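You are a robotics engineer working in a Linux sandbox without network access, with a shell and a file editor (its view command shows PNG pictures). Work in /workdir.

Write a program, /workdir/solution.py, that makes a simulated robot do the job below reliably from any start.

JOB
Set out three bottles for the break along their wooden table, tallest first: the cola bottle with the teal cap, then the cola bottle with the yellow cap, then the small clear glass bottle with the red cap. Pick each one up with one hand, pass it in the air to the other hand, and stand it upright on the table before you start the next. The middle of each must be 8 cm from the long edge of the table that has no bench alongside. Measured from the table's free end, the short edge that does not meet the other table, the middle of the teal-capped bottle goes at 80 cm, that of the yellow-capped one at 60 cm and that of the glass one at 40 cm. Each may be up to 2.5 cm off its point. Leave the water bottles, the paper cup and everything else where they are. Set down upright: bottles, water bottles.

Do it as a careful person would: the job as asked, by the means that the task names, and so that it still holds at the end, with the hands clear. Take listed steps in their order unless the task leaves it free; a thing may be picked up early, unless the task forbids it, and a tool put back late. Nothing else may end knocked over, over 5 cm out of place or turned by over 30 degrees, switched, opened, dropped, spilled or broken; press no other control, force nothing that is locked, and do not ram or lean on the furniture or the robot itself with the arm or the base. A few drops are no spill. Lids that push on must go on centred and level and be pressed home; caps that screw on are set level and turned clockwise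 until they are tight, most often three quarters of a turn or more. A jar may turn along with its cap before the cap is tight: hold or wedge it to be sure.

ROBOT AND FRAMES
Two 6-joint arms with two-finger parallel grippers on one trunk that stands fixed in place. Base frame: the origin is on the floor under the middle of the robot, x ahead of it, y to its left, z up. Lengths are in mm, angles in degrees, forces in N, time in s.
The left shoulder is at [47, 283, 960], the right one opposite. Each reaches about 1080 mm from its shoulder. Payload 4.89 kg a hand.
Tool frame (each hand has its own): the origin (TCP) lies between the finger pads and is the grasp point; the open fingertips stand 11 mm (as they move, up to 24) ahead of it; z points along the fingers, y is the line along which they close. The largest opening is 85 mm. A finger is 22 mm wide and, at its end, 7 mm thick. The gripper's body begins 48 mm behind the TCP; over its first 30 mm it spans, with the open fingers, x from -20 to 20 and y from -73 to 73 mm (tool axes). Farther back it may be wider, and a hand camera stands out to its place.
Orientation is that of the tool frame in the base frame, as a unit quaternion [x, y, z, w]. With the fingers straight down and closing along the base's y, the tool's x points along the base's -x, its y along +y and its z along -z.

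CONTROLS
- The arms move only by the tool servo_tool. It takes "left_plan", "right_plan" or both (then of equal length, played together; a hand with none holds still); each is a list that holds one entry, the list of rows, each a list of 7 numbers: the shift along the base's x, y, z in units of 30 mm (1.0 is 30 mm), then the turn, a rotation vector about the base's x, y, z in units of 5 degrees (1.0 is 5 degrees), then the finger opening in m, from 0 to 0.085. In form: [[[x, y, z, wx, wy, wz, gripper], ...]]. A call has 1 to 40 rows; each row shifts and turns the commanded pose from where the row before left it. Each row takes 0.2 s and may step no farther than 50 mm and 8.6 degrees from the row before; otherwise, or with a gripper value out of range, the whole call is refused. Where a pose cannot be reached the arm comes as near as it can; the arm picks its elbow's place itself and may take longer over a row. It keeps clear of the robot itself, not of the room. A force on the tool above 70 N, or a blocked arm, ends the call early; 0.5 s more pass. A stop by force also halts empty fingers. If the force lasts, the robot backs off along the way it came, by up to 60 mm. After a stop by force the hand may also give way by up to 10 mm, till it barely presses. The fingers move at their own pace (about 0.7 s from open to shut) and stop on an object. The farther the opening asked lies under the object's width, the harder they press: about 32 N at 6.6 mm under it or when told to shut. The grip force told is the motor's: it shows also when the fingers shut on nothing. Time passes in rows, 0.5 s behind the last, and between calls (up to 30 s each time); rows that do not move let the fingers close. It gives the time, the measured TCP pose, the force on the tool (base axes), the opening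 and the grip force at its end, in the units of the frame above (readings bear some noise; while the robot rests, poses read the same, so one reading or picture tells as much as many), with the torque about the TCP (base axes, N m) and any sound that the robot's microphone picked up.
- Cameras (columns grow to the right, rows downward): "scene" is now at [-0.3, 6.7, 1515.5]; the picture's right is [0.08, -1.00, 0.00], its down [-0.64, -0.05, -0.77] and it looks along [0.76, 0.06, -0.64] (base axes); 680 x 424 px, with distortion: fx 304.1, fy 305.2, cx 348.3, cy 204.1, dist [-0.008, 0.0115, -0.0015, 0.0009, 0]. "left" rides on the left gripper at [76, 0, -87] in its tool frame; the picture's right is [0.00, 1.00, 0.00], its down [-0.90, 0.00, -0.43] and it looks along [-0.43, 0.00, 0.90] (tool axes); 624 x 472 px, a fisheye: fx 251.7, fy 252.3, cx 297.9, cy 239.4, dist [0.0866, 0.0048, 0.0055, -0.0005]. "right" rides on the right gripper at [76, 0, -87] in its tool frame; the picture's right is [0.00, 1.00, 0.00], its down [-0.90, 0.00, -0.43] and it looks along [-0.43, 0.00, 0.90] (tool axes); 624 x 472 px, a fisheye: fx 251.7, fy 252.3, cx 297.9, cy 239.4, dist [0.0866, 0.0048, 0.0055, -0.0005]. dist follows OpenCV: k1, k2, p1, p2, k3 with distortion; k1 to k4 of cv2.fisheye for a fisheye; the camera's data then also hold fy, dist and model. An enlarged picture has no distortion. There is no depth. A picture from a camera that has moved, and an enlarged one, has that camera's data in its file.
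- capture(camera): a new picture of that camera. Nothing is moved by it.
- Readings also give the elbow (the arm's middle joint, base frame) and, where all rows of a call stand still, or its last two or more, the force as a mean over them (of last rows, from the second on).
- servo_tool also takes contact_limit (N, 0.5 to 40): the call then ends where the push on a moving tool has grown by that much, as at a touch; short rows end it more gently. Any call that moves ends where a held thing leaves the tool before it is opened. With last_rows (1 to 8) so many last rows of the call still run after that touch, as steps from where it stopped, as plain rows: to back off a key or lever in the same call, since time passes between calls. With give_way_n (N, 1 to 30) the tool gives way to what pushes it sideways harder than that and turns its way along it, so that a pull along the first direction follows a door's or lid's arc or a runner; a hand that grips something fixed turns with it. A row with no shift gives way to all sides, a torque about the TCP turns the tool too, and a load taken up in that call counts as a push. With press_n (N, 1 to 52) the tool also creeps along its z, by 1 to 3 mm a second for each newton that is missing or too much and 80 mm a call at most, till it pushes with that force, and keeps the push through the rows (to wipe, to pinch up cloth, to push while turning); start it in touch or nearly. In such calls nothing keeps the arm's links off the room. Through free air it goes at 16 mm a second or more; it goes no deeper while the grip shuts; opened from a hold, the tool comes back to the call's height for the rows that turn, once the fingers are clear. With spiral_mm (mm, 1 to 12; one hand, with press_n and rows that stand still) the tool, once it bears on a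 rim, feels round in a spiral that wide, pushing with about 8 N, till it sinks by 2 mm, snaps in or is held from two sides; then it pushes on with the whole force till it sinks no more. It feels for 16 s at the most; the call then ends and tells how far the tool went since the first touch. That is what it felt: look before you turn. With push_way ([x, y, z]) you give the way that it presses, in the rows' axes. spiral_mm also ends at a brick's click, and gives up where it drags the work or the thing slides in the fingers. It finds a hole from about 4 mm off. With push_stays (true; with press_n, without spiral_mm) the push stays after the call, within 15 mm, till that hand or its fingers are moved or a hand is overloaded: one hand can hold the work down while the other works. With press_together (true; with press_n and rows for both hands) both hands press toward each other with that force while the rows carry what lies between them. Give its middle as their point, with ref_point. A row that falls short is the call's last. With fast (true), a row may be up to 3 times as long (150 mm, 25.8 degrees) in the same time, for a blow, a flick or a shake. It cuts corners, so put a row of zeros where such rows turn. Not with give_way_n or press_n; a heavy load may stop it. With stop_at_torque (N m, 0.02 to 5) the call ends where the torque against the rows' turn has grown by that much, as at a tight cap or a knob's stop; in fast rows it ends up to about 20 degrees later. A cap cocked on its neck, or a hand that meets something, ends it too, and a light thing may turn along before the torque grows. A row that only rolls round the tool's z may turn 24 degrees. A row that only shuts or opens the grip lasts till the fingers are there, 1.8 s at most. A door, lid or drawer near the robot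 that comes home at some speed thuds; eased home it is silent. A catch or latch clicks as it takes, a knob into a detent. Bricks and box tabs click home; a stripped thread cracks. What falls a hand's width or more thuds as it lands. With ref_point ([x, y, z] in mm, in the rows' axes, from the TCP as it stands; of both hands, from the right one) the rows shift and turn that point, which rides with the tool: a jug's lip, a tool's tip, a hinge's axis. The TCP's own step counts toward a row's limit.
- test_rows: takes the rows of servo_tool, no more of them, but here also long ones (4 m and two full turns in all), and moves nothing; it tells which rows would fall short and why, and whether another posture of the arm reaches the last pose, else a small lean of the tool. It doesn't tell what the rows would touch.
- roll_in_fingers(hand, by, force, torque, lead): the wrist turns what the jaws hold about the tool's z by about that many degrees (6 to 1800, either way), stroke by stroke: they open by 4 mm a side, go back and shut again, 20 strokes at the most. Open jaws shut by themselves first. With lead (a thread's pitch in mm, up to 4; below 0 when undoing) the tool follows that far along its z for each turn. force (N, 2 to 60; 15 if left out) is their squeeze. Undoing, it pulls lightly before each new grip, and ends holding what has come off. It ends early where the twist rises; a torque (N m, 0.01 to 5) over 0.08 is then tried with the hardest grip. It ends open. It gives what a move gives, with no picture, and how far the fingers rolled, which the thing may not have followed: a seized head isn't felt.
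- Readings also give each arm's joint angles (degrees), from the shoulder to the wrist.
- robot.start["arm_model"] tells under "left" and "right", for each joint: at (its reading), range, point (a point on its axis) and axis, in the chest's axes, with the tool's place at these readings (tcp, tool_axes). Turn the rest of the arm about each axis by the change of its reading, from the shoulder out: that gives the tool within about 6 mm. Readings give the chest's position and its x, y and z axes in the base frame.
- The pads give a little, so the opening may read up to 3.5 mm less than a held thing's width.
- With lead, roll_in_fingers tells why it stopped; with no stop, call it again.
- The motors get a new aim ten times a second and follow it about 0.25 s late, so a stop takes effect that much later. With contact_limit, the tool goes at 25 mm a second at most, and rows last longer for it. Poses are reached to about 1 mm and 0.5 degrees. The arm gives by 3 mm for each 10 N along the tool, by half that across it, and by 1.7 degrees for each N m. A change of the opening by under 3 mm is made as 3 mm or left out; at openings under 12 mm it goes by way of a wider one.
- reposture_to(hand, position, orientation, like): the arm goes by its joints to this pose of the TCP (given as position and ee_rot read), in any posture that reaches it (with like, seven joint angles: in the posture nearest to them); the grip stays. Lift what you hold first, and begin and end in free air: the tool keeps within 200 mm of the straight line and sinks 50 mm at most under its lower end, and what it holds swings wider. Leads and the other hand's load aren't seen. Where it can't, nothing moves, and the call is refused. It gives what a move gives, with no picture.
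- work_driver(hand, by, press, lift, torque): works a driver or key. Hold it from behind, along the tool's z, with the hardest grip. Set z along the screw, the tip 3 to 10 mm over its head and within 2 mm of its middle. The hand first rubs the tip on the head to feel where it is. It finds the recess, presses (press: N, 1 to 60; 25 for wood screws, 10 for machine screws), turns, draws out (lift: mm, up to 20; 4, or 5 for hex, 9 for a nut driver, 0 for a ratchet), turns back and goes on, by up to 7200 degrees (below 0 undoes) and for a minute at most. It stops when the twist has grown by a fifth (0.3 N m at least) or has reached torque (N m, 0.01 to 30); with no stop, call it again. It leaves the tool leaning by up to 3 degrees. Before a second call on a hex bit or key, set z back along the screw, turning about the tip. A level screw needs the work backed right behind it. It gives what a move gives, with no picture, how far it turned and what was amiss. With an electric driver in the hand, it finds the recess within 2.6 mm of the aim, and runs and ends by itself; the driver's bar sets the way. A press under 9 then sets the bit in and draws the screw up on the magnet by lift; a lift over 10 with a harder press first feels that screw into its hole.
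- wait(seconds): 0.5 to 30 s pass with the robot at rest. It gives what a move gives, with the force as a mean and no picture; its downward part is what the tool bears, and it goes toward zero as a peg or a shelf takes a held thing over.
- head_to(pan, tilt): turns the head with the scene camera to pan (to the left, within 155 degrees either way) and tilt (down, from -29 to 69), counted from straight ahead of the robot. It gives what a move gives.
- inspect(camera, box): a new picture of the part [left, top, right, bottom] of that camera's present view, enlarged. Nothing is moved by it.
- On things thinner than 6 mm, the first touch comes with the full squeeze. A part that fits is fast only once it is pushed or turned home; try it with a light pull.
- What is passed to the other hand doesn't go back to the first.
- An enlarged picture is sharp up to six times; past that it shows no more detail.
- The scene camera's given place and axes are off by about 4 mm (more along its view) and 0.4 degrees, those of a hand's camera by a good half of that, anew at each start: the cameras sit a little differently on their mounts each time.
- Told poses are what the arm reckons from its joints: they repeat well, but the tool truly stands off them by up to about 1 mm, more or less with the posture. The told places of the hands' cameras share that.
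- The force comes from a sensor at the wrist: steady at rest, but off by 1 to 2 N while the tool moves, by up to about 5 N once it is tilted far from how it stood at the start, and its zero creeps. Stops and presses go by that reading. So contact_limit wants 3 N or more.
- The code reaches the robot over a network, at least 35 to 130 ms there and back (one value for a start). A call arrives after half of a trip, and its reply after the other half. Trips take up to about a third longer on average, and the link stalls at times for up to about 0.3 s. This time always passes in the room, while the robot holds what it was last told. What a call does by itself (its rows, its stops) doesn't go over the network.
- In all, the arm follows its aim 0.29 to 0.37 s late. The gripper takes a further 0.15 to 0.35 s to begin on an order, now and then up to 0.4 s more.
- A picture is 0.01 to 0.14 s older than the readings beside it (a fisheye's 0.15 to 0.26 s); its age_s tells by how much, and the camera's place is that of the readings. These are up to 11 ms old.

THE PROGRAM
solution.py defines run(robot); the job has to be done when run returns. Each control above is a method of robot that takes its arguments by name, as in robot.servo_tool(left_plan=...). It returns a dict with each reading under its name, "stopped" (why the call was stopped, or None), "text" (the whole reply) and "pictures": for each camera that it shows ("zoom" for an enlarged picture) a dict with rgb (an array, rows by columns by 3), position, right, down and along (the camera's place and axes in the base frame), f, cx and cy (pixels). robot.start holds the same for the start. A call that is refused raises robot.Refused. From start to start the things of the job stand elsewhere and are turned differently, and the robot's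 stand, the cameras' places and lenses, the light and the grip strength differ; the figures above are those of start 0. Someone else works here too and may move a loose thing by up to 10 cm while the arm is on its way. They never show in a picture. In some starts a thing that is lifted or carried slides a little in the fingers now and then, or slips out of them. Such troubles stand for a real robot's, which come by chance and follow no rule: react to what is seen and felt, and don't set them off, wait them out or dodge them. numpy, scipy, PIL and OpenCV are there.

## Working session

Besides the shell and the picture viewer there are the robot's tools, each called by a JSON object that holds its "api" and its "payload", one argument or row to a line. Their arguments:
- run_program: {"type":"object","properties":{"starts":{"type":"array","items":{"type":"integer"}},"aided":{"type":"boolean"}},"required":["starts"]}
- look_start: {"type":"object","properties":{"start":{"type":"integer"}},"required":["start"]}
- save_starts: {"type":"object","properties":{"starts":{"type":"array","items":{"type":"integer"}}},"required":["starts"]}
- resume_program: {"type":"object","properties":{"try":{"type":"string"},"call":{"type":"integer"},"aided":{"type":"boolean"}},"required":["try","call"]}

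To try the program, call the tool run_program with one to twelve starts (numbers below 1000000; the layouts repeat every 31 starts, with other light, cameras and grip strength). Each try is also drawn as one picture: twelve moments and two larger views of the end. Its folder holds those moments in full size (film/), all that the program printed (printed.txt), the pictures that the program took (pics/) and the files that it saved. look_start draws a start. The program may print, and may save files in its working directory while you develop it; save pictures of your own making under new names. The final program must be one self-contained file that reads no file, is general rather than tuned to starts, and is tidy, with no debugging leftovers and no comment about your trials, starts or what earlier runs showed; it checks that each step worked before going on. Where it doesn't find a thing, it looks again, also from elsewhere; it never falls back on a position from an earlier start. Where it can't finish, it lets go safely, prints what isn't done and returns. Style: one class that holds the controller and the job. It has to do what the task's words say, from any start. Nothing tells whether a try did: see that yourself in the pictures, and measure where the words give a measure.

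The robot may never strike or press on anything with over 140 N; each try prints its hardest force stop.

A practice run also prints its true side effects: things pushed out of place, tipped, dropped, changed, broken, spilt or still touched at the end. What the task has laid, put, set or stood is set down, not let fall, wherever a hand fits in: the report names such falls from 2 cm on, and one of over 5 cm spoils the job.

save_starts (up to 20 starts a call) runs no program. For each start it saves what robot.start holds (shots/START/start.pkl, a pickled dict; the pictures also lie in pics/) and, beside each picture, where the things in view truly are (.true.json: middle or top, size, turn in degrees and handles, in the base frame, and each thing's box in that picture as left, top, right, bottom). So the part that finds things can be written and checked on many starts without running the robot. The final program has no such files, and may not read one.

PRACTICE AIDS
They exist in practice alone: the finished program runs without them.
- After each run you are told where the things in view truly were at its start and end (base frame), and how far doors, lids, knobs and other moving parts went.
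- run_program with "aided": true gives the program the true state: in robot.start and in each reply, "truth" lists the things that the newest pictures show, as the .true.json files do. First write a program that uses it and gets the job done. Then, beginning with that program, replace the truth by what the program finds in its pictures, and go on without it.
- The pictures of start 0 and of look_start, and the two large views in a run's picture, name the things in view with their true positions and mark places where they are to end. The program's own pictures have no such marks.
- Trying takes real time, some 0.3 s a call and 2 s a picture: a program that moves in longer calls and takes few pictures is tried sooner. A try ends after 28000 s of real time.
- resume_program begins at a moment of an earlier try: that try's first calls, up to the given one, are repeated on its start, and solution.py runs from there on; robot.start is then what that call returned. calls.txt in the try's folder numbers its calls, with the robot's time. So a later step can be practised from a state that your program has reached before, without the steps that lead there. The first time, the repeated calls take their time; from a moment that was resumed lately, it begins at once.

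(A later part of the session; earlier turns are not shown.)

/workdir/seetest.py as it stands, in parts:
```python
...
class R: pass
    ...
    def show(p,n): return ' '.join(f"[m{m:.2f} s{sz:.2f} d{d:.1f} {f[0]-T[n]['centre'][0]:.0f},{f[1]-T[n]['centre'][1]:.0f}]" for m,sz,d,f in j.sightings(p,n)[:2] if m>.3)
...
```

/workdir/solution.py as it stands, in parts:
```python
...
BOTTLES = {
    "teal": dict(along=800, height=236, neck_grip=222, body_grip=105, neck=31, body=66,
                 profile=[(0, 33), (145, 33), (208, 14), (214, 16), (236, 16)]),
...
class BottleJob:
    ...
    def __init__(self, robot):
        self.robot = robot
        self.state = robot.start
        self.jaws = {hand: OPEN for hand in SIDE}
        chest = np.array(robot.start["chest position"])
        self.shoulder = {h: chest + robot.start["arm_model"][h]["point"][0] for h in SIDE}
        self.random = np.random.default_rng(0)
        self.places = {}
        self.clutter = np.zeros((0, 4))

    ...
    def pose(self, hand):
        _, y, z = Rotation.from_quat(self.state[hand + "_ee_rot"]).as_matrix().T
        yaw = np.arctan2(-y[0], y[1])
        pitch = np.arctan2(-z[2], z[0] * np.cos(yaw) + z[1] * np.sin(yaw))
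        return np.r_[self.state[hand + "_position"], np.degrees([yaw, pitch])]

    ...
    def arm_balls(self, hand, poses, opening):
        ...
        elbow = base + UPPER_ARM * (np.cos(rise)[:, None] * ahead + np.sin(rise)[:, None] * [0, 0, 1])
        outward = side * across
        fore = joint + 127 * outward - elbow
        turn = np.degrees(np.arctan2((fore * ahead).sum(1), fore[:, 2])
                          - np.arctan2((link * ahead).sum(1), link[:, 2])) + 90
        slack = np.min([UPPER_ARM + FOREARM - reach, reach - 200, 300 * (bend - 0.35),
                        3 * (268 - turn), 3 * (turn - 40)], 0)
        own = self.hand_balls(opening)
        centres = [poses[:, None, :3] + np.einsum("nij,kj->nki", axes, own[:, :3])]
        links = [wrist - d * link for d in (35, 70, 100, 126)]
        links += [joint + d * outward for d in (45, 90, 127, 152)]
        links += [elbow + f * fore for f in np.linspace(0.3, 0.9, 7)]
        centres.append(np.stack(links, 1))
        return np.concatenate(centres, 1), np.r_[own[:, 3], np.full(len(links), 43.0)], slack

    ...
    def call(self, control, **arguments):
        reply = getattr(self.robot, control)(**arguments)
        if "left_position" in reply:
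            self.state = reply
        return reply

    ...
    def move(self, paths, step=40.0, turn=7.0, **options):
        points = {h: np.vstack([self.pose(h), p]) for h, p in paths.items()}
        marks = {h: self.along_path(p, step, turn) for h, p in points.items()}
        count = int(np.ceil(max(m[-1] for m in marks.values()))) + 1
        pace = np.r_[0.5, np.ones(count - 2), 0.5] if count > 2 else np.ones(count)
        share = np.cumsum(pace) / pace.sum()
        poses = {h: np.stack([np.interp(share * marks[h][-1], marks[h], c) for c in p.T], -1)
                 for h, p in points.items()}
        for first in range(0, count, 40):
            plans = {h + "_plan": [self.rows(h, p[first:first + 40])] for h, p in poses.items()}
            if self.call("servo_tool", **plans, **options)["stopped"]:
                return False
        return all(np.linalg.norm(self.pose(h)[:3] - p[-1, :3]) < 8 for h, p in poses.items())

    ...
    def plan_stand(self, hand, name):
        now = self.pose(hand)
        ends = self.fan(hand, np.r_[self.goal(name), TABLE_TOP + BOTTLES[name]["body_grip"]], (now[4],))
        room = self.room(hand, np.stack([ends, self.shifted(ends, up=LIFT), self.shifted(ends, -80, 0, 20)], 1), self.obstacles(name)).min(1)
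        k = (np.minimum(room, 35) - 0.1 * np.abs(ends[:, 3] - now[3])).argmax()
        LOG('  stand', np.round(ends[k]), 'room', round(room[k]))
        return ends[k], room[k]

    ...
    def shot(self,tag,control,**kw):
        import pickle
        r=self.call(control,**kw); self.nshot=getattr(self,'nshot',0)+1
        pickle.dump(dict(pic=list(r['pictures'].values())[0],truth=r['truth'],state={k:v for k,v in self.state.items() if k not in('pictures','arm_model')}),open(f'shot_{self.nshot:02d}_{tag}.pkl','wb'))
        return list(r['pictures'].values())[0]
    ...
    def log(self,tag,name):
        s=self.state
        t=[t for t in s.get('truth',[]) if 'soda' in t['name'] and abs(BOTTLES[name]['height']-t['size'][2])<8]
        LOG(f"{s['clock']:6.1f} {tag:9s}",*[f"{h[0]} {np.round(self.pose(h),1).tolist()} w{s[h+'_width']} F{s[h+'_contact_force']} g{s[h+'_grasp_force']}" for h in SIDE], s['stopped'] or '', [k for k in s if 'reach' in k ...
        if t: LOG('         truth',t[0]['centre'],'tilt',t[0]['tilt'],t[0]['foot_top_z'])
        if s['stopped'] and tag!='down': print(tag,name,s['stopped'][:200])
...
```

```bash
cd /workdir; cat > main.py <<'E'
"""Set three bottles out along the table, passing each in the air from hand to hand.

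One hand takes a bottle by its cap and carries it low over the table. The other takes it
round the body and stands it on its point. Lengths are in mm and angles in degrees. A hand's
pose is [x, y, z, yaw, pitch], with the fingers closing level.
"""
import cv2
import numpy as np
from scipy.spatial.distance import cdist
from scipy.spatial.transform import Rotation
from scipy.stats import theilslopes

SIDE = {"left": 1.0, "right": -1.0}
OTHER = {"left": "right", "right": "left"}
UP = np.array([0.0, 0.0, 1.0])

# The arm's links and the gripper's largest opening.
UPPER_ARM, FOREARM, ARM_OFFSET, WRIST, TOOL, OPEN = 425.0, 392.0, 134.0, 100.0, 242.0, 85.0
# The table's height, depth and board thickness, and the row's distance from its edge.
TABLE_TOP, TABLE_DEPTH, BOARD, INSET = 760.0, 500.0, 26.0, 80.0
# Height of a carried bottle over the table, and a hand's place (ahead, left, up) over a cap.
LIFT, HOVER = 55.0, np.array([-15.0, 0.0, 105.0])
ON_POINT, ATTEMPTS = 16.0, 6

# In the order of the job. along: from the free end. cap: radius, depth, height of its middle.
# neck_grip, body_grip: heights at which the hands take hold. profile: (height, radius).
BOTTLES = {
    "teal": dict(along=800, cap=(15.2, 21, 224), neck_grip=221, body_grip=105, dark=True,
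                 profile=[(0, 33), (145, 33), (208, 14), (214, 16), (236, 16)]),
    "yellow": dict(along=600, cap=(15.2, 21, 196), neck_grip=193, body_grip=88, dark=True,
                   profile=[(0, 29), (115, 29), (178, 13), (185, 16), (208, 16)]),
    "glass": dict(along=400, cap=(14.0, 6, 160), neck_grip=151, body_grip=58, dark=False,
                  profile=[(0, 27), (75, 27), (130, 13), (153, 15), (165, 15)]),
}


class BottleJob:
    """The controller of both arms, the perception and the job."""

    class Setback(Exception):
        """A step did not work out."""

    def __init__(self, robot):
        self.robot = robot
        self.state = robot.start
        chest = np.array(robot.start["chest position"])
        self.shoulder = {h: chest + robot.start["arm_model"][h]["point"][0] for h in SIDE}
        self.jaws = {hand: OPEN for hand in SIDE}
        self.random = np.random.default_rng(0)
        # The table's frame: its corner, the way across it and the way along it from the free end.
        self.corner, self.inward, self.lengthwise = None, np.array([1.0, 0.0]), np.array([0.0, -1.0])
        self.scene_fix = Rotation.identity()
        self.feet = {}
        self.clutter = np.zeros((0, 4))
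        self.taker = {}
        self.done = set()

    # ------------------------------------------------------------------ geometry

    @staticmethod
    def axes(poses):
        """The tool's axes as the columns of a matrix."""
        yaw, pitch = np.radians(poses[..., 3]), np.radians(poses[..., 4])
        z = np.stack([np.cos(pitch) * np.cos(yaw), np.cos(pitch) * np.sin(yaw), -np.sin(pitch)], -1)
        y = np.stack([-np.sin(yaw), np.cos(yaw), np.zeros_like(yaw)], -1)
        return np.stack([np.cross(y, z), y, z], -1)

    @staticmethod
    def shifted(poses, ahead=0.0, left=0.0, up=0.0):
        out = np.array(poses, float)
        yaw = np.radians(out[..., 3])
        out[..., 0] += ahead * np.cos(yaw) - left * np.sin(yaw)
        out[..., 1] += ahead * np.sin(yaw) + left * np.cos(yaw)
        out[..., 2] += up
        return out

    def pose(self, hand):
        _, y, z = Rotation.from_quat(self.state[hand + "_ee_rot"]).as_matrix().T
        yaw = np.arctan2(-y[0], y[1])
        pitch = np.arctan2(-z[2], z[0] * np.cos(yaw) + z[1] * np.sin(yaw))
        return np.r_[self.state[hand + "_position"], np.degrees([yaw, pitch])]

    def on_table(self, deep, along, height=0.0):
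        """Base-frame points from their distances to the table's long edge, free end and top."""
        deep, along, height = (a[..., None] for a in np.broadcast_arrays(deep, along, height))
        return np.concatenate([self.corner + deep * self.inward + along * self.lengthwise, TABLE_TOP + height], -1)

    def goal(self, name):
        return self.on_table(INSET, BOTTLES[name]["along"])

    @staticmethod
    def hand_balls(opening):
        """The gripper, its camera and the wrist as balls (x, y, z, radius) in the tool frame."""
        half, out = opening / 2, 13 * np.sqrt(1 - (opening / OPEN) ** 2)
        finger = [(x, half + 6, z + out, 8) for x in (-5, 5) for z in (5, -9)]
        finger += [(0, half + 12, out - 24, 15), (0, half + 19, out - 40, 18),
                   (0, half * 0.6 + 30, -62, 19), (0, half * 0.4 + 33, -86, 19)]
        mirrored = [(x, -y, z, r) for x, y, z, r in finger]
        palm = [(0, y, -80, 22) for y in (-20, 0, 20)]
        body = [(0, 0, z, 41) for z in (-112, -140, -170, -205, -242, -268)]
        camera = [(82, 0, -99, 23), (52, 0, -103, 11), (-42, 0, -96, 21)]
        return np.array(finger + mirrored + palm + body + camera, float)

    def arm_balls(self, hand, poses, opening=OPEN):
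        """Centres and radii of balls that cover the arm at each pose, and its slack to the joints' ends."""
        side, base = SIDE[hand], self.shoulder[hand]
        axes = self.axes(poses)
        wrist = poses[:, :3] - TOOL * axes[..., 2]
        flat = wrist[:, :2] - base[:2]
        span = np.maximum(np.linalg.norm(flat, axis=1), ARM_OFFSET + 1)
        swing = np.arctan2(flat[:, 1], flat[:, 0]) + side * np.arcsin(ARM_OFFSET / span)
        ahead = np.stack([np.cos(swing), np.sin(swing), 0 * swing], -1)
        across = np.cross(UP, ahead)
        link = np.cross(axes[..., 2], across)
        bend = np.linalg.norm(link, axis=1)
        link /= np.maximum(bend, 1e-6)[:, None]
        joint = wrist - WRIST * link
        far, high = ((joint - base) * ahead).sum(1), joint[:, 2] - base[2]
        reach = np.hypot(far, high)
        cosine = (reach ** 2 + UPPER_ARM ** 2 - FOREARM ** 2) / (2 * reach * UPPER_ARM)
        rise = (np.arctan2(high, far) + np.arccos(np.clip(cosine, -1, 1)))[:, None]
        elbow = base + UPPER_ARM * (np.cos(rise) * ahead + np.sin(rise) * UP)
        forearm = joint + 127 * side * across - elbow
        nod = 90 + np.degrees(np.arctan2((forearm * ahead).sum(1), forearm[:, 2])
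                              - np.arctan2((link * ahead).sum(1), link[:, 2]))
        slack = np.min([UPPER_ARM + FOREARM - reach, reach - 200, 300 * (bend - 0.35),
                        3 * (268 - nod), 3 * (nod - 40)], 0)
        own = self.hand_balls(opening)
        links = [wrist - d * link for d in (35, 70, 100, 126)]
        links += [joint + d * side * across for d in (45, 90, 127, 152)]
        links += [elbow + f * forearm for f in np.linspace(0.3, 0.9, 7)]
        centres = np.concatenate([self.carried(poses, own), np.stack(links, 1)], 1)
        return centres, np.r_[own[:, 3], np.full(len(links), 43.0)], slack

    def carried(self, poses, balls):
        return poses[:, None, :3] + np.einsum("nij,kj->nki", self.axes(poses), balls[:, :3])

    @staticmethod
    def bottle_balls(name, foot):
        heights, radii = np.array(BOTTLES[name]["profile"], float).T
        middles = np.linspace(0.7 * radii[0], heights[-1] - 9, 10)
        return np.c_[foot + np.outer(middles, UP), np.interp(middles, heights, radii) + 1]

    def obstacles(self, without=None, arm=None):
        balls = [self.clutter] + [self.bottle_balls(n, foot) for n, foot in self.feet.items() if n != without]
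        if arm:
            centres, radii, _ = self.arm_balls(arm, self.pose(arm)[None])
            balls.append(np.c_[centres[0], radii])
        return np.concatenate(balls)

    @staticmethod
    def gap(centres, radii, balls):
        """For each set of centres, the least distance from its balls to the other balls."""
        if not len(balls):
            return np.full(len(centres), 500.0)
        points = centres.reshape(-1, 3)
        apart = [(cdist(points[k:k + 5000], balls[:, :3]) - balls[:, 3]).min(1) for k in range(0, len(points), 5000)]
        return (np.concatenate(apart).reshape(centres.shape[:2]) - radii).min(1)

    def room(self, hand, poses, balls, opening=OPEN, load=None):
        """Clearance at each pose. Margins to the table and the joints' ends, being well known, count for more."""
        flat = np.reshape(poses, (-1, 5))
        centres, radii, slack = self.arm_balls(hand, flat, opening)
        outside = np.minimum((centres[..., :2] - self.corner) @ self.inward, 0)
        over = np.hypot(np.maximum(centres[..., 2] - TABLE_TOP, 0), outside) - radii
        known = np.minimum(slack, over.min(1))
        room = np.minimum(self.gap(centres, radii, balls), np.where(known < 1, known - 1, 14 + 2 * known))
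        if load is not None:
            room = np.minimum(room, self.gap(self.carried(flat, load), load[:, 3], balls))
        return room.reshape(np.shape(poses)[:-1])

    # ------------------------------------------------------------------ motion

    def call(self, control, **arguments):
        reply = getattr(self.robot, control)(**arguments)
        if "left_position" in reply:
            self.state = reply
        return reply

    def rows(self, hand, poses):
        shifts = np.diff(np.vstack([self.state[hand + "_position"], poses[:, :3]]), axis=0)
        turned = Rotation.concatenate([Rotation.from_quat([self.state[hand + "_ee_rot"]]),
                                       Rotation.from_matrix(self.axes(poses))])
        turns = (turned[1:] * turned[:-1].inv()).as_rotvec(degrees=True)
        return np.c_[shifts / 30, turns / 5, np.full(len(poses), self.jaws[hand] / 1000)].tolist()

    def move(self, paths, step=40.0, **options):
        """Take each hand through its poses, by up to step mm a row. Tells whether they arrived."""
        points = {h: np.vstack([self.pose(h), path]) for h, path in paths.items()}
        marks = {}
        for hand, path in points.items():
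            legs = np.diff(path, axis=0)
            needed = np.maximum(np.linalg.norm(legs[:, :3], axis=1) / step,
                                np.linalg.norm(legs[:, 3:], axis=1) / min(7.0, step / 4))
            marks[hand] = np.r_[0, np.cumsum(needed + 1e-6)]
        count = int(np.ceil(max(m[-1] for m in marks.values()))) + 1
        pace = np.r_[0.5, np.ones(count - 2), 0.5]
        share = np.cumsum(pace) / pace.sum()
        poses = {h: np.stack([np.interp(share * marks[h][-1], marks[h], column) for column in path.T], -1)
                 for h, path in points.items()}
        for first in range(0, count, 40):
            part = {h: p[first:first + 40] for h, p in poses.items()}
            reply = self.call("servo_tool", **{h + "_plan": [self.rows(h, p)] for h, p in part.items()}, **options)
            if reply["stopped"] or any(np.linalg.norm((self.pose(h) - p[-1]) * [1, 1, 1, 2, 2]) > 8
                                       for h, p in part.items()):
                return False
        return True

    def go(self, hand, path, step=40.0, **options):
        if not self.move({hand: path}, step, **options):
            raise self.Setback(f"the {hand} hand was stopped on its way ({self.state['stopped'] or 'fell short'})")

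    def set_jaws(self, hand, opening, rows=3):
        self.jaws[hand] = opening
        self.call("servo_tool", **{hand + "_plan": [[[0.0] * 6 + [opening / 1000]] * rows]})
        return self.state[hand + "_width"]

    def holds(self, hand):
        return self.jaws[hand] == 0 and self.state[hand + "_width"] > 15

    def route(self, hand, goal, balls, load):
        """The straight way if it is clear, else the best way by two via points, and its clearance."""
        start, opening = self.pose(hand), min(self.state[hand + "_width"], OPEN)
        wanted = min(30.0, self.room(hand, np.array([start, goal]), balls, opening, load).min() - 2)
        share = np.linspace(0, 1, 11)[1:, None]
        best, best_cost, best_room = np.array([2 * start + goal, start + 2 * goal]) / 3, np.inf, 0.0
        spread = np.array([110, 110, 110, 20, 0] if load is None else [70, 70, 0, 20, 0])
        for scale in (0, 1, 1, 1, 0.6, 0.3, 0.15):
            vias = best + scale * spread * self.random.normal(size=(50 if scale else 1, 2, 5))
            points = np.concatenate([np.tile(start, (len(vias), 1, 1)), vias, np.tile(goal, (len(vias), 1, 1))], 1)
            legs = np.diff(points, axis=1)
            poses = (points[:, :-1, None] + share * legs[:, :, None]).reshape(len(vias), -1, 5)
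            room = self.room(hand, poses, balls, opening, load)
            if not scale and room.min() >= wanted:
                return [goal], room.min()
            cost = (np.linalg.norm(legs * [1, 1, 1, 2, 2], axis=2).sum(1)
                    + 30 * np.maximum(wanted - room.min(1), 0) + 30 * np.maximum(35 - room, 0).mean(1))
            if load is not None:
                cost += 5 * np.maximum(45 - (poses[..., :2] - self.corner) @ self.inward, 0).max(1)
            k = cost.argmin()
            if cost[k] < best_cost:
                best, best_cost, best_room = vias[k], cost[k], room[k].min()
        return [*best, goal], best_room

    def travel(self, hand, goal, holding=None):
        """Go round whatever is in the way; slowly, and staying over the table, when holding a bottle."""
        load, start = None, self.pose(hand)
        if holding:
            load = self.bottle_balls(holding, self.feet[holding])
            load[:, :3] = (load[:, :3] - start[:3]) @ self.axes(start)
        path, room = self.route(hand, goal, self.obstacles(holding, OTHER[hand]), load)
        if room < 0:
            raise self.Setback(f"there is no clear way for the {hand} hand")
        self.go(hand, path, 12.0 if holding else 40.0)
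        if holding:
            self.feet[holding] = self.feet[holding] + self.pose(hand)[:3] - start[:3]

    @staticmethod
    def rest_pose(hand):
        return np.array([600.0, 600.0 * SIDE[hand], 1090.0, 0.0, 35.0])

    def rest(self):
        """Bring both hands clear of the table and out of the scene camera's view of it."""
        for hand in sorted(SIDE, key=lambda h: -self.pose(h)[2]):
            if np.linalg.norm(self.pose(hand) - self.rest_pose(hand)) > 10:
                self.travel(hand, self.rest_pose(hand))

    # ------------------------------------------------------------------ seeing

    def picture(self, camera, box=None):
        if box is None:
            picture = dict(self.call("capture", camera=camera)["pictures"][camera])
        else:
            picture = dict(self.call("inspect", camera=camera, box=box)["pictures"]["zoom"])
        if camera == "scene":
            picture.update({axis: self.scene_fix.apply(picture[axis]) for axis in ("right", "down", "along")})
        return self.classify(picture)

    @staticmethod
    def classify(picture):
        """Add soft masks for wood, cola and the caps. Colours are judged against the wood's, so a cast drops out."""
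        rgb = cv2.GaussianBlur(picture["rgb"].astype(np.float32), (0, 0), 0.7) + 8
        red, green, blue = np.log(rgb).transpose(2, 0, 1)
        warmth, redness, light = red - blue, red - green, rgb.max(2)
        woody = (light > 70) & (redness > 0.1 * warmth) & (redness < 0.6 * warmth)
        wood_warmth, wood_redness, wood_light = 0.56, 0.18, 180.0
        for _ in range(6):
            near = woody & (np.abs(warmth - wood_warmth - 0.05) < 0.2)
            if near.sum() > 200:
                wood_warmth, wood_redness, wood_light = (np.median(c[near]) for c in (warmth, redness, light))
        warm, reddish, light = warmth - wood_warmth, redness - wood_redness, light / wood_light
        bluish = reddish - warm

        def soft(width, *margins):
            return np.clip(0.5 + np.min(margins, 0) / width, 0, 1).astype(np.float32)

        return dict(picture, seen=np.ones(light.shape, np.float32), dark=soft(0.2, 0.42 - light),
                    wood=soft(0.2, warm + 0.2, 0.3 - warm, 0.2 - np.abs(reddish), light - 0.3),
                    teal=soft(0.1, -reddish - 0.38, bluish - 0.15, 0.44 - bluish, light - 0.15),
                    yellow=soft(0.1, -bluish - 0.16, 0.02 - 0.25 * bluish - reddish, reddish + 0.2, light - 0.35),
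                    glass=soft(0.2, reddish - 0.33, bluish + 0.1 * reddish - 0.1, light - 0.2))

    @staticmethod
    def project(picture, points):
        apart = points - picture["position"]
        x, y, z = (apart @ picture[axis] for axis in ("right", "down", "along"))
        if picture.get("model") == "fisheye":
            off = np.hypot(x, y) + 1e-9
            angle = np.arctan2(off, z)
            scale = angle * np.polyval([*picture["dist"][::-1], 1], angle ** 2) / off
            u, v = x * scale, y * scale
        else:
            u, v = x / np.maximum(z, 1e-3), y / np.maximum(z, 1e-3)
            if "dist" in picture:
                k1, k2, p1, p2, k3 = picture["dist"]
                square = np.minimum(u * u + v * v, 4.0)
                scale = np.polyval([k3, k2, k1, 1], square)
                u, v = (u * scale + 2 * p1 * u * v + p2 * (square + 2 * u * u),
                        v * scale + 2 * p2 * u * v + p1 * (square + 2 * v * v))
        return np.stack([picture["cx"] + picture["f"] * u, picture["cy"] + picture.get("fy", picture["f"]) * v], -1)

    def sample(self, picture, mask, points):
        """A mask's values where a grid of points shows in the picture."""
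        pixels = np.clip(self.project(picture, points), -9, 9999).astype(np.float32)
        return cv2.remap(picture[mask], pixels[..., 0], pixels[..., 1], cv2.INTER_LINEAR)

    def outline(self, picture, deep, along):
        """Points on the table's near edge and on its free end, from the wood within a grid."""
        grid = self.on_table(deep[:, None], along[None])
        wood = (self.sample(picture, "wood", grid) > 0.5).astype(np.uint8)
        wood = cv2.morphologyEx(wood, cv2.MORPH_OPEN, np.ones((5, 5), np.uint8))
        count, labels, stats, _ = cv2.connectedComponentsWithStats(wood)
        top = (labels == 1 + stats[1:, cv2.CC_STAT_AREA].argmax()) if count > 1 else labels > 0
        seen = self.sample(picture, "seen", grid) > 0.99
        edge = [grid[i - 1:i + 1, j, :2].mean(0) for j, i in enumerate(top.argmax(0)) if i > 2 and seen[i - 3, j]]
        end = [grid[i, j - 1:j + 1, :2].mean(0) for i, j in enumerate(top.argmax(1)) if j > 2 and seen[i, j - 3]]
        # From the robot's side the wood ends at the board's lower edge.
        eye = picture["position"]
        edge = eye[:2] + (np.reshape(edge, (-1, 2)) - eye[:2]) * (1 + BOARD / (eye[2] - TABLE_TOP))
        return edge, np.reshape(end, (-1, 2))

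    def fit_table(self, edge, end):
        """Set the table's frame from points on its outline, if they make a clear corner."""
        if len(edge) < 40:
            return False
        x, y = edge[::max(1, len(edge) // 300)].T
        off = x - theilslopes(x, y)[0] * y
        good = np.abs(off - np.median(off)) < 6
        if good.mean() < 0.6:
            return False
        slope, offset = np.polyfit(y[good], x[good], 1)
        inward = np.array([1.0, -slope]) / np.hypot(1, slope)
        lengthwise = np.array([inward[1], -inward[0]])
        deep, along = (end - [offset, 0]) @ inward, (end - [offset, 0]) @ lengthwise
        along = along[(deep > 15) & (deep < 250)]
        if len(along) < 15 or np.mean(np.abs(along - np.median(along)) < 8) < 0.6:
            return False
        self.corner, self.inward, self.lengthwise = [offset, 0] + np.median(along) * lengthwise, inward, lengthwise
        return True

    def find_table(self):
        """Find the corner with the scene camera, measure it with both hands' cameras, and true up the former."""
        for pan, tilt in ((8, 35), (28, 35), (-12, 35), (8, 22), (45, 35)):
            self.call("head_to", pan=pan, tilt=tilt)
            scene = self.picture("scene")
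            self.corner = np.zeros(2)
            if self.fit_table(*self.outline(scene, np.arange(400, 1600, 4.0), np.arange(-1400, 700, 4.0))):
                break
        else:
            self.corner = None
            raise self.Setback("the table's free end was not found")
        marks = np.array([0, 0, 250]), np.array([0, 800, 0])
        rough = self.on_table(*marks)
        for back, along, height in ((-40, 150, 320), (-70, 60, 360), (-20, 240, 380)):
            poses = {hand: [np.r_[self.on_table(back, along + more, height), 0, 75]]
                     for hand, more in (("left", 0), ("right", 620))}
            if not self.move(poses):
                raise self.Setback("the hands could not be brought over the table's edge")
            edge, end = self.outline(self.picture("left"), np.arange(-80, 260, 2.0), np.arange(-100, 450, 2.0))
            more, _ = self.outline(self.picture("right"), np.arange(-80, 120, 2.0), np.arange(550, 1050, 2.0))
            if self.fit_table(np.vstack([edge, more]), end):
                eye = scene["position"]
                self.scene_fix = Rotation.align_vectors(self.on_table(*marks) - eye, rough - eye)[0]
                return self.move({hand: [self.rest_pose(hand)] for hand in SIDE})
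        raise self.Setback("the table's edges could not be measured")

    def measure_cap(self, picture, name, centre):
        """The blob near centre that best fits an upright cap: its match (0 to 1), middle and relative width."""
        radius, depth, _ = BOTTLES[name]["cap"]
        ray = (centre - picture["position"]) / np.linalg.norm(centre - picture["position"])
        aside = np.cross(UP, ray) / np.hypot(*ray[:2])
        up = np.cross(ray, aside)
        steps = np.arange(-45, 45.1, 0.5)
        mask = self.sample(picture, name, centre + steps[:, None, None] * up + steps[:, None] * aside) > 0.5
        mask = cv2.morphologyEx(mask.astype(np.uint8), cv2.MORPH_CLOSE, np.ones((7, 7), np.uint8))
        mask = cv2.morphologyEx(mask, cv2.MORPH_OPEN, np.ones((7, 7), np.uint8))
        turn = np.linspace(0, 2 * np.pi, 40)
        rim = radius * abs(ray[2]) * np.sin(turn) + np.sign(np.sin(turn)) * up[2] * depth / 2
        model = cv2.convexHull(np.float32(np.c_[radius * np.cos(turn), rim]))
        best = (0.0, centre, 1.0)
        for blob in cv2.findContours(mask, cv2.RETR_EXTERNAL, cv2.CHAIN_APPROX_NONE)[0]:
            hull = np.float32(cv2.convexHull(blob) * 0.5 - 45)
            moments = cv2.moments(hull)
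            area = moments["m00"]
            if area < 100:
                continue
            middle = np.float32([moments["m10"] / area, moments["m01"] / area])
            shared = cv2.intersectConvexConvex(hull - middle, model)[0]
            match = shared / (area + cv2.contourArea(model) - shared) * np.sqrt(cv2.contourArea(blob) / 4 / area)
            if match > best[0]:
                best = (match, centre + middle[0] * aside + middle[1] * up, np.ptp(hull[..., 0]) / (2 * radius))
        return best

    def sight(self, picture, name):
        """The best (match, foot) of this bottle standing upright on the table, or None."""
        spec, eye = BOTTLES[name], picture["position"]
        level = spec["cap"][2]
        grid = self.on_table(np.arange(-15, TABLE_DEPTH, 3.0)[:, None], np.arange(-15, 1200, 3.0)[None], level)
        _, labels, stats, _ = cv2.connectedComponentsWithStats((self.sample(picture, name, grid) > 0.5).astype(np.uint8))
        found = []
        for k in np.flatnonzero(stats[:, cv2.CC_STAT_AREA] > 30)[1:]:
            centre = grid[labels == k].mean(0)
            for _ in range(2):
                match, centre, width = self.measure_cap(picture, name, centre)
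                centre = eye + (centre - eye) * (TABLE_TOP + level - eye[2]) / (centre[2] - eye[2])
            shoulder = centre - np.outer(np.arange(45, 85, 5), UP)[None]
            if match < 0.68 or abs(width - 1) > 0.12 or (spec["dark"] and self.sample(picture, "dark", shoulder).mean() < 0.2):
                continue
            if np.linalg.norm(centre - eye) < 220:
                # From close by, the cap's width tells its distance as well as its height does.
                centre = eye + (centre - eye) * (1 + 1 / width) / 2
            found.append((match, np.r_[centre[:2], TABLE_TOP]))
        return max(found, key=lambda f: f[0], default=None)

    def note_bottles(self, pictures):
        """Update the places of the bottles that the pictures show, and return their names."""
        seen = set()
        for name in BOTTLES:
            found = [f for f in (self.sight(picture, name) for picture in pictures) if f]
            if found:
                self.feet[name] = max(found, key=lambda f: f[0])[1]
                seen.add(name)
        return seen

    def note_clutter(self, scene):
        """Keep out of the patches of table that are covered by something other than the three bottles."""
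        grid = self.on_table(np.arange(10, TABLE_DEPTH - 25, 7.0)[:, None], np.arange(25, 1200, 7.0)[None])
        covered = (self.sample(scene, "wood", grid) < 0.5) & (self.sample(scene, "seen", grid) > 0.99)
        rays = grid - scene["position"]
        rays /= np.linalg.norm(rays, axis=-1, keepdims=True)
        for name, foot in self.feet.items():
            for ball in self.bottle_balls(name, foot):
                covered &= np.linalg.norm(np.cross(rays, ball[:3] - scene["position"]), axis=-1) > ball[3] + 16
        covered = cv2.morphologyEx(covered.astype(np.uint8), cv2.MORPH_OPEN, np.ones((4, 4), np.uint8))
        rim = covered > cv2.erode(covered, np.ones((7, 7), np.uint8), borderValue=0)
        cells = grid[::3, ::3][rim[::3, ::3]]
        self.clutter = np.concatenate([np.c_[cells + h * UP, np.full(len(cells), 12.0)] for h in (50, 90)])

    def look(self, needed):
        """Find the bottles with the scene camera, and those it misses with a hand's camera from elsewhere."""
        self.rest()
        scene, close_ups = self.picture("scene"), []
        for along in ((-20, 560), (440, 1050)):
            corners = self.on_table(*np.meshgrid((0, TABLE_DEPTH), along, (0, 250)))
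            pixels = self.project(scene, corners.reshape(-1, 3))
            size = np.array(scene["rgb"].shape[1::-1])
            low, high = np.clip(pixels.min(0), 0, size - 40), np.clip(pixels.max(0), 40, size)
            close_ups.append(self.picture("scene", [int(v) for v in (*low, *high)]))
        seen = self.note_bottles(close_ups)
        for hand, along, yaw in (("left", 350, 0), ("left", 100, -25), ("left", 600, 0), ("right", 850, 15)):
            if not seen.issuperset(needed):
                self.go(hand, [np.r_[self.on_table(-60, along, 400), yaw, 55]])
                seen |= self.note_bottles([self.picture(hand)])
                self.go(hand, [self.rest_pose(hand)])
        self.note_clutter(scene)
        return seen

    def cap_drop(self, hand, name):
        """How far the cap between a hand's fingers lies under its proper place, or None if it isn't there."""
        picture, spec, pose = self.picture(hand), BOTTLES[name], self.pose(hand)
        heights = np.arange(-50, 35, 0.5)
        middle = pose[:3] + (spec["cap"][2] - spec["neck_grip"]) * UP
        grid = middle + heights[:, None, None] * UP + np.arange(-9, 9.5)[:, None] * self.axes(pose)[:, 1]
        profile = self.sample(picture, name, grid).mean(1)
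        span = int(2 * spec["cap"][1]) + 8
        smooth = np.convolve(profile, np.hanning(span + 8), "same") / np.hanning(span + 8).sum()
        k = smooth.argmax()
        if smooth[k] < 0.2:
            return None
        near = slice(max(k - span // 2 - 4, 0), k + span // 2 + 5)
        return -np.average(heights[near], weights=profile[near])

    # ------------------------------------------------------------------ planning

    def fan(self, hand, point, pitches):
        """Poses at a point, turned to either side of the line from the shoulder, and their turns."""
        flat = point[:2] - self.shoulder[hand][:2]
        turn, pitch = (a.ravel() for a in np.meshgrid(np.arange(-52, 53, 4.0), pitches))
        return np.c_[np.tile(point, (len(turn), 1)), np.degrees(np.arctan2(flat[1], flat[0])) + turn, pitch], turn

    def plan_pick(self, hand, name):
        grips, turn = self.fan(hand, self.feet[name] + BOTTLES[name]["neck_grip"] * UP, (20, 25, 30, 35))
        way = [self.shifted(grips, *(f * HOVER)) for f in (0, 0.3, 0.6, 1)] + [self.shifted(grips, up=LIFT)]
        room = self.room(hand, np.stack(way, 1), self.obstacles(name)).min(1)
        k = (np.minimum(room, 40) - 0.1 * np.abs(turn) - 0.3 * np.abs(grips[:, 4] - 30)).argmax()
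        return grips[k], room[k]

    def plan_stand(self, hand, name, height, pitch, yaw):
        """The pose that stands the bottle, held at this height, on its point, and the clearance there."""
        ends, _ = self.fan(hand, self.goal(name) + height * UP, (pitch,))
        way = [ends, self.shifted(ends, up=LIFT), self.shifted(ends, -80, 0, 20)]
        room = self.room(hand, np.stack(way, 1), self.obstacles(name)).min(1)
        k = (np.minimum(room, 30) - 0.1 * np.abs(ends[:, 3] - yaw)).argmax()
        return ends[k], room[k]

    def plan_pass(self, giver, name, pitch):
        """Poses of the giving and the taking hand, as nearly over the bottle's point as there is room."""
        spec, taker, balls = BOTTLES[name], OTHER[giver], self.obstacles(name)
        pitches = (20, 25, 30)
        end_room = [self.plan_stand(taker, name, spec["body_grip"], p, 30 * SIDE[giver])[1] for p in pitches]
        best = (-np.inf, None, None, -1.0)
        for deep in (0, 50):
            for along in (0, -40, 40, -80, 80, -130, 130):
                foot = self.on_table(INSET + deep, spec["along"] + along, LIFT)
                own = self.bottle_balls(name, foot)
                gives, _ = self.fan(giver, foot + spec["neck_grip"] * UP, (pitch,))
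                takes, _ = self.fan(taker, foot + spec["body_grip"] * UP, pitches)
                give_room = self.room(giver, np.stack([gives, self.shifted(gives, -40, 0, 70)], 1), balls).min(1)
                give_room = np.minimum(give_room, self.gap(own[None, :, :3], own[:, 3], balls))
                take_room = self.room(taker, np.stack([takes, self.shifted(takes, -90)], 1), balls).min(1)
                take_room = np.minimum(take_room, np.repeat(end_room, len(gives)))
                centres, radii, _ = self.arm_balls(taker, takes)
                for give, other, free in zip(gives, self.arm_balls(giver, gives)[0], give_room):
                    if free < 0:
                        continue
                    between = self.gap(centres, radii, np.c_[other, radii])
                    room = np.minimum(np.minimum(take_room, free), 1.6 * between)
                    score = (np.minimum(room, 30) + 0.1 * np.minimum(between, 35) + 0.1 * np.minimum(take_room, 45)
                             - 0.1 * np.hypot(deep, along) - 0.05 * np.abs(np.abs(takes[:, 3] - give[3]) - 90))
                    k = score.argmax()
                    if score[k] > best[0]:
                        best = (score[k], give, takes[k], room[k])
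        return best[1:]

    def choose_giver(self, name):
        """The hand with the most room to pick the bottle up and pass it on."""
        def merit(hand):
            grip, room = self.plan_pick(hand, name)
            return min(room, self.plan_pass(hand, name, grip[4])[2], 20.0) if room > 0 else room
        return max(SIDE, key=merit)

    # ------------------------------------------------------------------ the job

    def pick_up(self, hand, name):
        """Take the bottle by its cap and lift it, looking again until it has stayed where it was seen."""
        for _ in range(4):
            grip, room = self.plan_pick(hand, name)
            if room < 0:
                raise self.Setback(f"the {hand} hand has no room to take the bottle")
            self.travel(hand, self.shifted(grip, *HOVER))
            found = self.sight(self.picture(hand), name)
            if not found:
                raise self.Setback("the bottle is not where it was seen")
            shift, self.feet[name] = found[1] - self.feet[name], found[1]
            if np.linalg.norm(shift) < 12:
                break
        else:
            raise self.Setback("the bottle does not stay in one place")
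        grip[:3] += shift
        self.go(hand, [self.shifted(grip, *(0.6 * HOVER)), grip], 15.0, contact_limit=6)
        drop = self.cap_drop(hand, name)
        if drop is None or abs(drop) > 9:
            raise self.Setback("the cap is not between the fingers")
        if not 22 < self.set_jaws(hand, 0) < 38:
            raise self.Setback("the fingers did not close on the cap")
        self.go(hand, [self.shifted(grip, up=LIFT)], 8.0)
        self.check_cap_hold(hand, name)

    def check_cap_hold(self, hand, name):
        """Make sure that the bottle has not slid far in the fingers, and note where it hangs."""
        drop = self.cap_drop(hand, name) if self.holds(hand) else None
        if drop is None or drop > 10:
            raise self.Setback("the bottle slid in the fingers")
        self.feet[name] = self.pose(hand)[:3] - (BOTTLES[name]["neck_grip"] + max(drop, 0)) * UP

    def hand_over(self, giver, name):
        spec, taker = BOTTLES[name], OTHER[giver]
        give, take, room = self.plan_pass(giver, name, self.pose(giver)[4])
        if room < 0:
            raise self.Setback("there is no room to pass the bottle")
        self.travel(giver, give, name)
        self.check_cap_hold(giver, name)
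        self.travel(taker, self.shifted(take, -90))
        self.check_cap_hold(giver, name)
        take[:3] = self.feet[name] + spec["body_grip"] * UP
        self.go(taker, [self.shifted(take, -60), take], 15.0, contact_limit=6)
        self.check_cap_hold(giver, name)
        width = self.set_jaws(taker, 0)
        if not -10 < width - 2 * spec["profile"][0][1] < 4 or not self.holds(giver):
            self.release(taker)
            raise self.Setback("the second hand did not get hold of the bottle")
        self.taker[name] = taker
        self.set_jaws(giver, OPEN)
        self.go(giver, [self.shifted(give, -40, 0, 70)], 25.0)
        if not self.holds(taker):
            raise self.Setback("the bottle slipped from the second hand")

    def lower(self, hand):
        """Go down until what the hand holds stands on the table. Tells whether it was felt to."""
        below = self.shifted(self.pose(hand), up=-LIFT - 12)
        return not self.move({hand: [below]}, 4.0, contact_limit=4) and bool(self.state["stopped"])

    def release(self, hand):
        """Ease the fingers so that the bottle settles between them, open them and draw the hand away."""
        width = self.state[hand + "_width"]
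        if self.holds(hand):
            self.set_jaws(hand, min(width + 7, OPEN), rows=6)
        self.set_jaws(hand, OPEN)
        self.withdraw(hand)

    def withdraw(self, hand):
        """Leave a bottle's body backward and a cap upward."""
        pose = self.pose(hand)
        low = pose[2] < TABLE_TOP + LIFT + max(spec["body_grip"] for spec in BOTTLES.values()) + 8
        ways = [self.shifted(pose, *way) for way in ([(-90, 0, 20)] if low and hand in self.by_body else [HOVER])]
        self.go(hand, ways, 20.0)

    def stand(self, hand, name):
        pose = self.pose(hand)
        height = pose[2] - self.feet[name][2]
        end, room = self.plan_stand(hand, name, height, pose[4], pose[3])
        if room < 0:
            raise self.Setback("there is no room to stand the bottle on its point")
        self.travel(hand, np.r_[end[:2], pose[2], end[3:]], name)
        if not self.holds(hand) or not self.lower(hand):
            raise self.Setback("the bottle did not come down on the table")
        self.feet[name] = self.goal(name)
        self.release(hand)
E
python3 - <<'E'
s=open('/workdir/main.py').read()
# each hand keeps its own way out of the grip it is in
a=s.index("    def release(self, hand):"); b=s.index("    def stand(self, hand, name):")
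s=s[:a]+'''    def release(self, hand):
        """Ease the fingers so that the bottle settles between them, open them and draw the hand away."""
        if self.holds(hand):
            self.set_jaws(hand, min(self.state[hand + "_width"] + 7, OPEN), rows=6)
        if self.set_jaws(hand, OPEN) < OPEN - 5:
            raise self.Setback(f"the {hand} hand does not open")
        self.go(hand, [self.shifted(self.pose(hand), *self.way_out.pop(hand))], 20.0)

'''+s[b:]
s=s.replace("        self.taker = {}\n","        self.taker = {}\n        self.way_out = {}\n")
s=s.replace("        grip[:3] += shift\n","        grip[:3] += shift\n        self.way_out[hand] = HOVER\n")
s=s.replace("""        self.go(taker, [self.shifted(take, -60), take]""","""        self.way_out[taker] = BACK
        self.go(taker, [self.shifted(take, -60), take]""")
s=s.replace("""            self.release(taker)
            raise self.Setback("the second""","""            raise self.Setback("the second""")
s=s.replace("""        self.set_jaws(giver, OPEN)
        self.go(giver, [self.shifted(give, -40, 0, 70)], 25.0)
""","""        self.release(giver)
""")
s=s.replace("self.shifted(gives, -40, 0, 70)","self.shifted(gives, *HOVER)").replace("self.shifted(ends, -80, 0, 20)","self.shifted(ends, *BACK)")
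s=s.replace("""# Height of a carried bottle over the table, and a hand's place (ahead, left, up) over a cap.
LIFT, HOVER = 55.0, np.array([-15.0, 0.0, 105.0])
""","""# Height of a carried bottle over the table.
LIFT = 55.0
# Where a hand is clear (ahead, left, up) of a grip on a cap, and of one round a body.
HOVER, BACK = np.array([-15.0, 0.0, 105.0]), np.array([-90.0, 0.0, 15.0])
""")
s+='''
    def let_go(self):
        """Stand whatever is held on the table and take the hands off it."""
        for hand in sorted(self.way_out, key=lambda h: self.pose(h)[2]):
            if self.holds(hand) and not self.holds(OTHER[hand]):
                self.lower(hand)
            self.release(hand)
        for foot in self.feet.values():
            foot[2] = TABLE_TOP

    def in_place(self, name):
        return name in self.taker and np.linalg.norm(self.feet[name] - self.goal(name)) < ON_POINT

    def set_out(self, name):
        """Pick, pass and stand one bottle. Once passed, it is only ever put right by the hand that took it."""
        if name in self.taker:
            self.pick_up(self.taker[name], name)
        else:
            giver = self.choose_giver(name)
            self.pick_up(giver, name)
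            self.hand_over(giver, name)
        self.stand(self.taker[name], name)

    def work(self):
        """Keep on with the first bottle that is not seen upright on its point."""
        if not self.move({h: [np.r_[560, self.pose(h)[1], 1110, 0, 90], self.rest_pose(h)] for h in SIDE}):
            raise self.Setback("the arms could not be brought aside")
        self.find_table()
        attempts = dict.fromkeys(BOTTLES, 0)
        while True:
            seen = self.look(BOTTLES)
            self.done = {name for name in seen if self.in_place(name)}
            name = next((name for name in BOTTLES if name not in self.done), None)
            if name is None:
                return
            attempts[name] += 1
            if attempts[name] > ATTEMPTS:
                raise self.Setback(f"the {name} bottle could not be set out")
            try:
                if name not in seen:
                    raise self.Setback("it is not seen standing on the table")
                self.set_out(name)
            except self.Setback as setback:
                print(f"{name} bottle: {setback}")
                self.let_go()

    def run(self):
        try:
            self.work()
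        except (self.Setback, self.robot.Refused) as reason:
            print(f"Stopped: {reason}")
            try:
                self.let_go()
                if self.corner is not None:
                    self.rest()
            except (self.Setback, self.robot.Refused) as further:
                print(f"The hands could not be cleared: {further}")
        left = [name for name in BOTTLES if name not in self.done]
        print(f"Not set out: {', '.join(left)}." if left else "All three bottles are set out.")


def run(robot):
    BottleJob(robot).run()
'''
open('/workdir/main.py','w').write(s)
E
cat > hook.py <<'E'


# ---- development logging
import pickle as _pk, sys as _sys
_H={'teal':236,'yellow':208,'glass':165}
def _log(*a):
    with open('log.txt','a') as f: print(*a,file=f)
def _truth(r):
    return {min(_H,key=lambda n:abs(_H[n]-max(t['size']))):t for t in r.get('truth',[]) if 'soda' in t['name']}
_call=BottleJob.call
def _mycall(self,control,**kw):
    r=_call(self,control,**kw); self._n=getattr(self,'_n',0)+1
    f=_sys._getframe(1); names=[]
    while f: names.append(f.f_code.co_name); f=f.f_back
    names=[n for n in names if n not in('move','go','run','work','set_out','<module>','w','picture')][:2]
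    self._T={**getattr(self,'_T',{}),**_truth(r)}
    if control=='servo_tool':
        hs=[h for h in SIDE if h+'_plan' in kw]
        _log(f"{self._n:3d} {r['clock']:6.1f} {'<'.join(names):24s}",*[f"{h[0]} {np.round(self.pose(h)).astype(int).tolist()} w{r[h+'_width']} F{r[h+'_contact_force'][2]}" for h in hs],
             '|',*[f"{n[0]} {int(t['centre'][0])},{int(t['centre'][1])},{int(t['foot_top_z'][0]-760)} t{t['tilt']}" for n,t in _truth(r).items()], (r['stopped'] or '')[:110],[f'{k}: {v}'[:150] for k,v in r.items() if 'reach' in k or 'sound' in k or 'hear' in k] or '')
    elif r.get('pictures'):
        _pk.dump(dict(pic=list(r['pictures'].values())[0],truth=r.get('truth'),state={k:v for k,v in self.state.items() if k not in('pictures','arm_model')}),open(f"shot_{self._n:03d}_{names[0]}.pkl",'wb'))
    return r
BottleJob.call=_mycall
def _wrap(name,show):
    f=getattr(BottleJob,name)
    def w(self,*a,**k):
        r=f(self,*a,**k); _log('      ',name,show(self,a,r)); return r
    setattr(BottleJob,name,w)
def _err(self,n,foot): return np.round(foot[:2]-self._T[n]['centre'][:2]).tolist() if n in self._T else np.round(foot[:2]).tolist()
_wrap('cap_drop',lambda s,a,r:(a,r and round(r,1),a[1] in s._T and round(s.pose(a[0])[2]-BOTTLES[a[1]]['neck_grip']-s._T[a[1]]['foot_top_z'][0],1)))
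_wrap('sight',lambda s,a,r:(a[1],r and (round(float(r[0]),2),_err(s,a[1],r[1]))))
_wrap('route',lambda s,a,r:(a[0],len(r[0]),round(r[1])))
_wrap('plan_pick',lambda s,a,r:(a,np.round(r[0]).tolist(),round(r[1])))
_wrap('plan_pass',lambda s,a,r:(a[:2],r[0] is not None and (np.round(r[0]).tolist(),np.round(r[1]).tolist()),round(r[2])))
_wrap('find_table',lambda s,a,r:(np.round(s.corner,1),np.round(s.inward,3)))
_wrap('note_clutter',lambda s,a,r:len(s.clutter))
E
cat main.py hook.py > solution.py; python3 -c "import solution"
```

```text
(no output)
```

{"api": "run_program", "payload": {
  "starts": [3],
  "aided": true
}}

```text
start 3: the program ran to its end; ended at 199 s after 91 calls; force stops 0; side effects: none; picture: runs/009_start3/film.png
truly, at the start (base frame, mm): soda bottle middle [860.0, 21.0, 876.0], turned -168.0 degrees; far break table top [980.0, -530.0, 760.0], turned 0.0 degrees; soda bottle middle [1047.0, 146.0, 862.0], turned 151.0 degrees; soda water bottle middle [898.0, 231.0, 842.0], turned 80.0 degrees; lid middle [860.0, 21.0, 988.0], turned -168.0 degrees
truly, at the end (base frame, mm): soda bottle middle [813.0, -233.0, 876.0], turned 129.0 degrees; far break table top [980.0, -530.0, 760.0], turned 0.0 degrees; soda bottle middle [816.0, -32.0, 862.0], turned 71.0 degrees; soda water bottle middle [816.0, 170.0, 842.0], turned -13.0 degrees; lid middle [990.0, -574.0, 1070.0], turned 0.0 degrees; lid middle [813.0, -233.0, 988.0], turned 129.0 degrees; large water bottle middle [990.0, -574.0, 916.0], turned 0.0 degrees
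All three bottles are set out.
```

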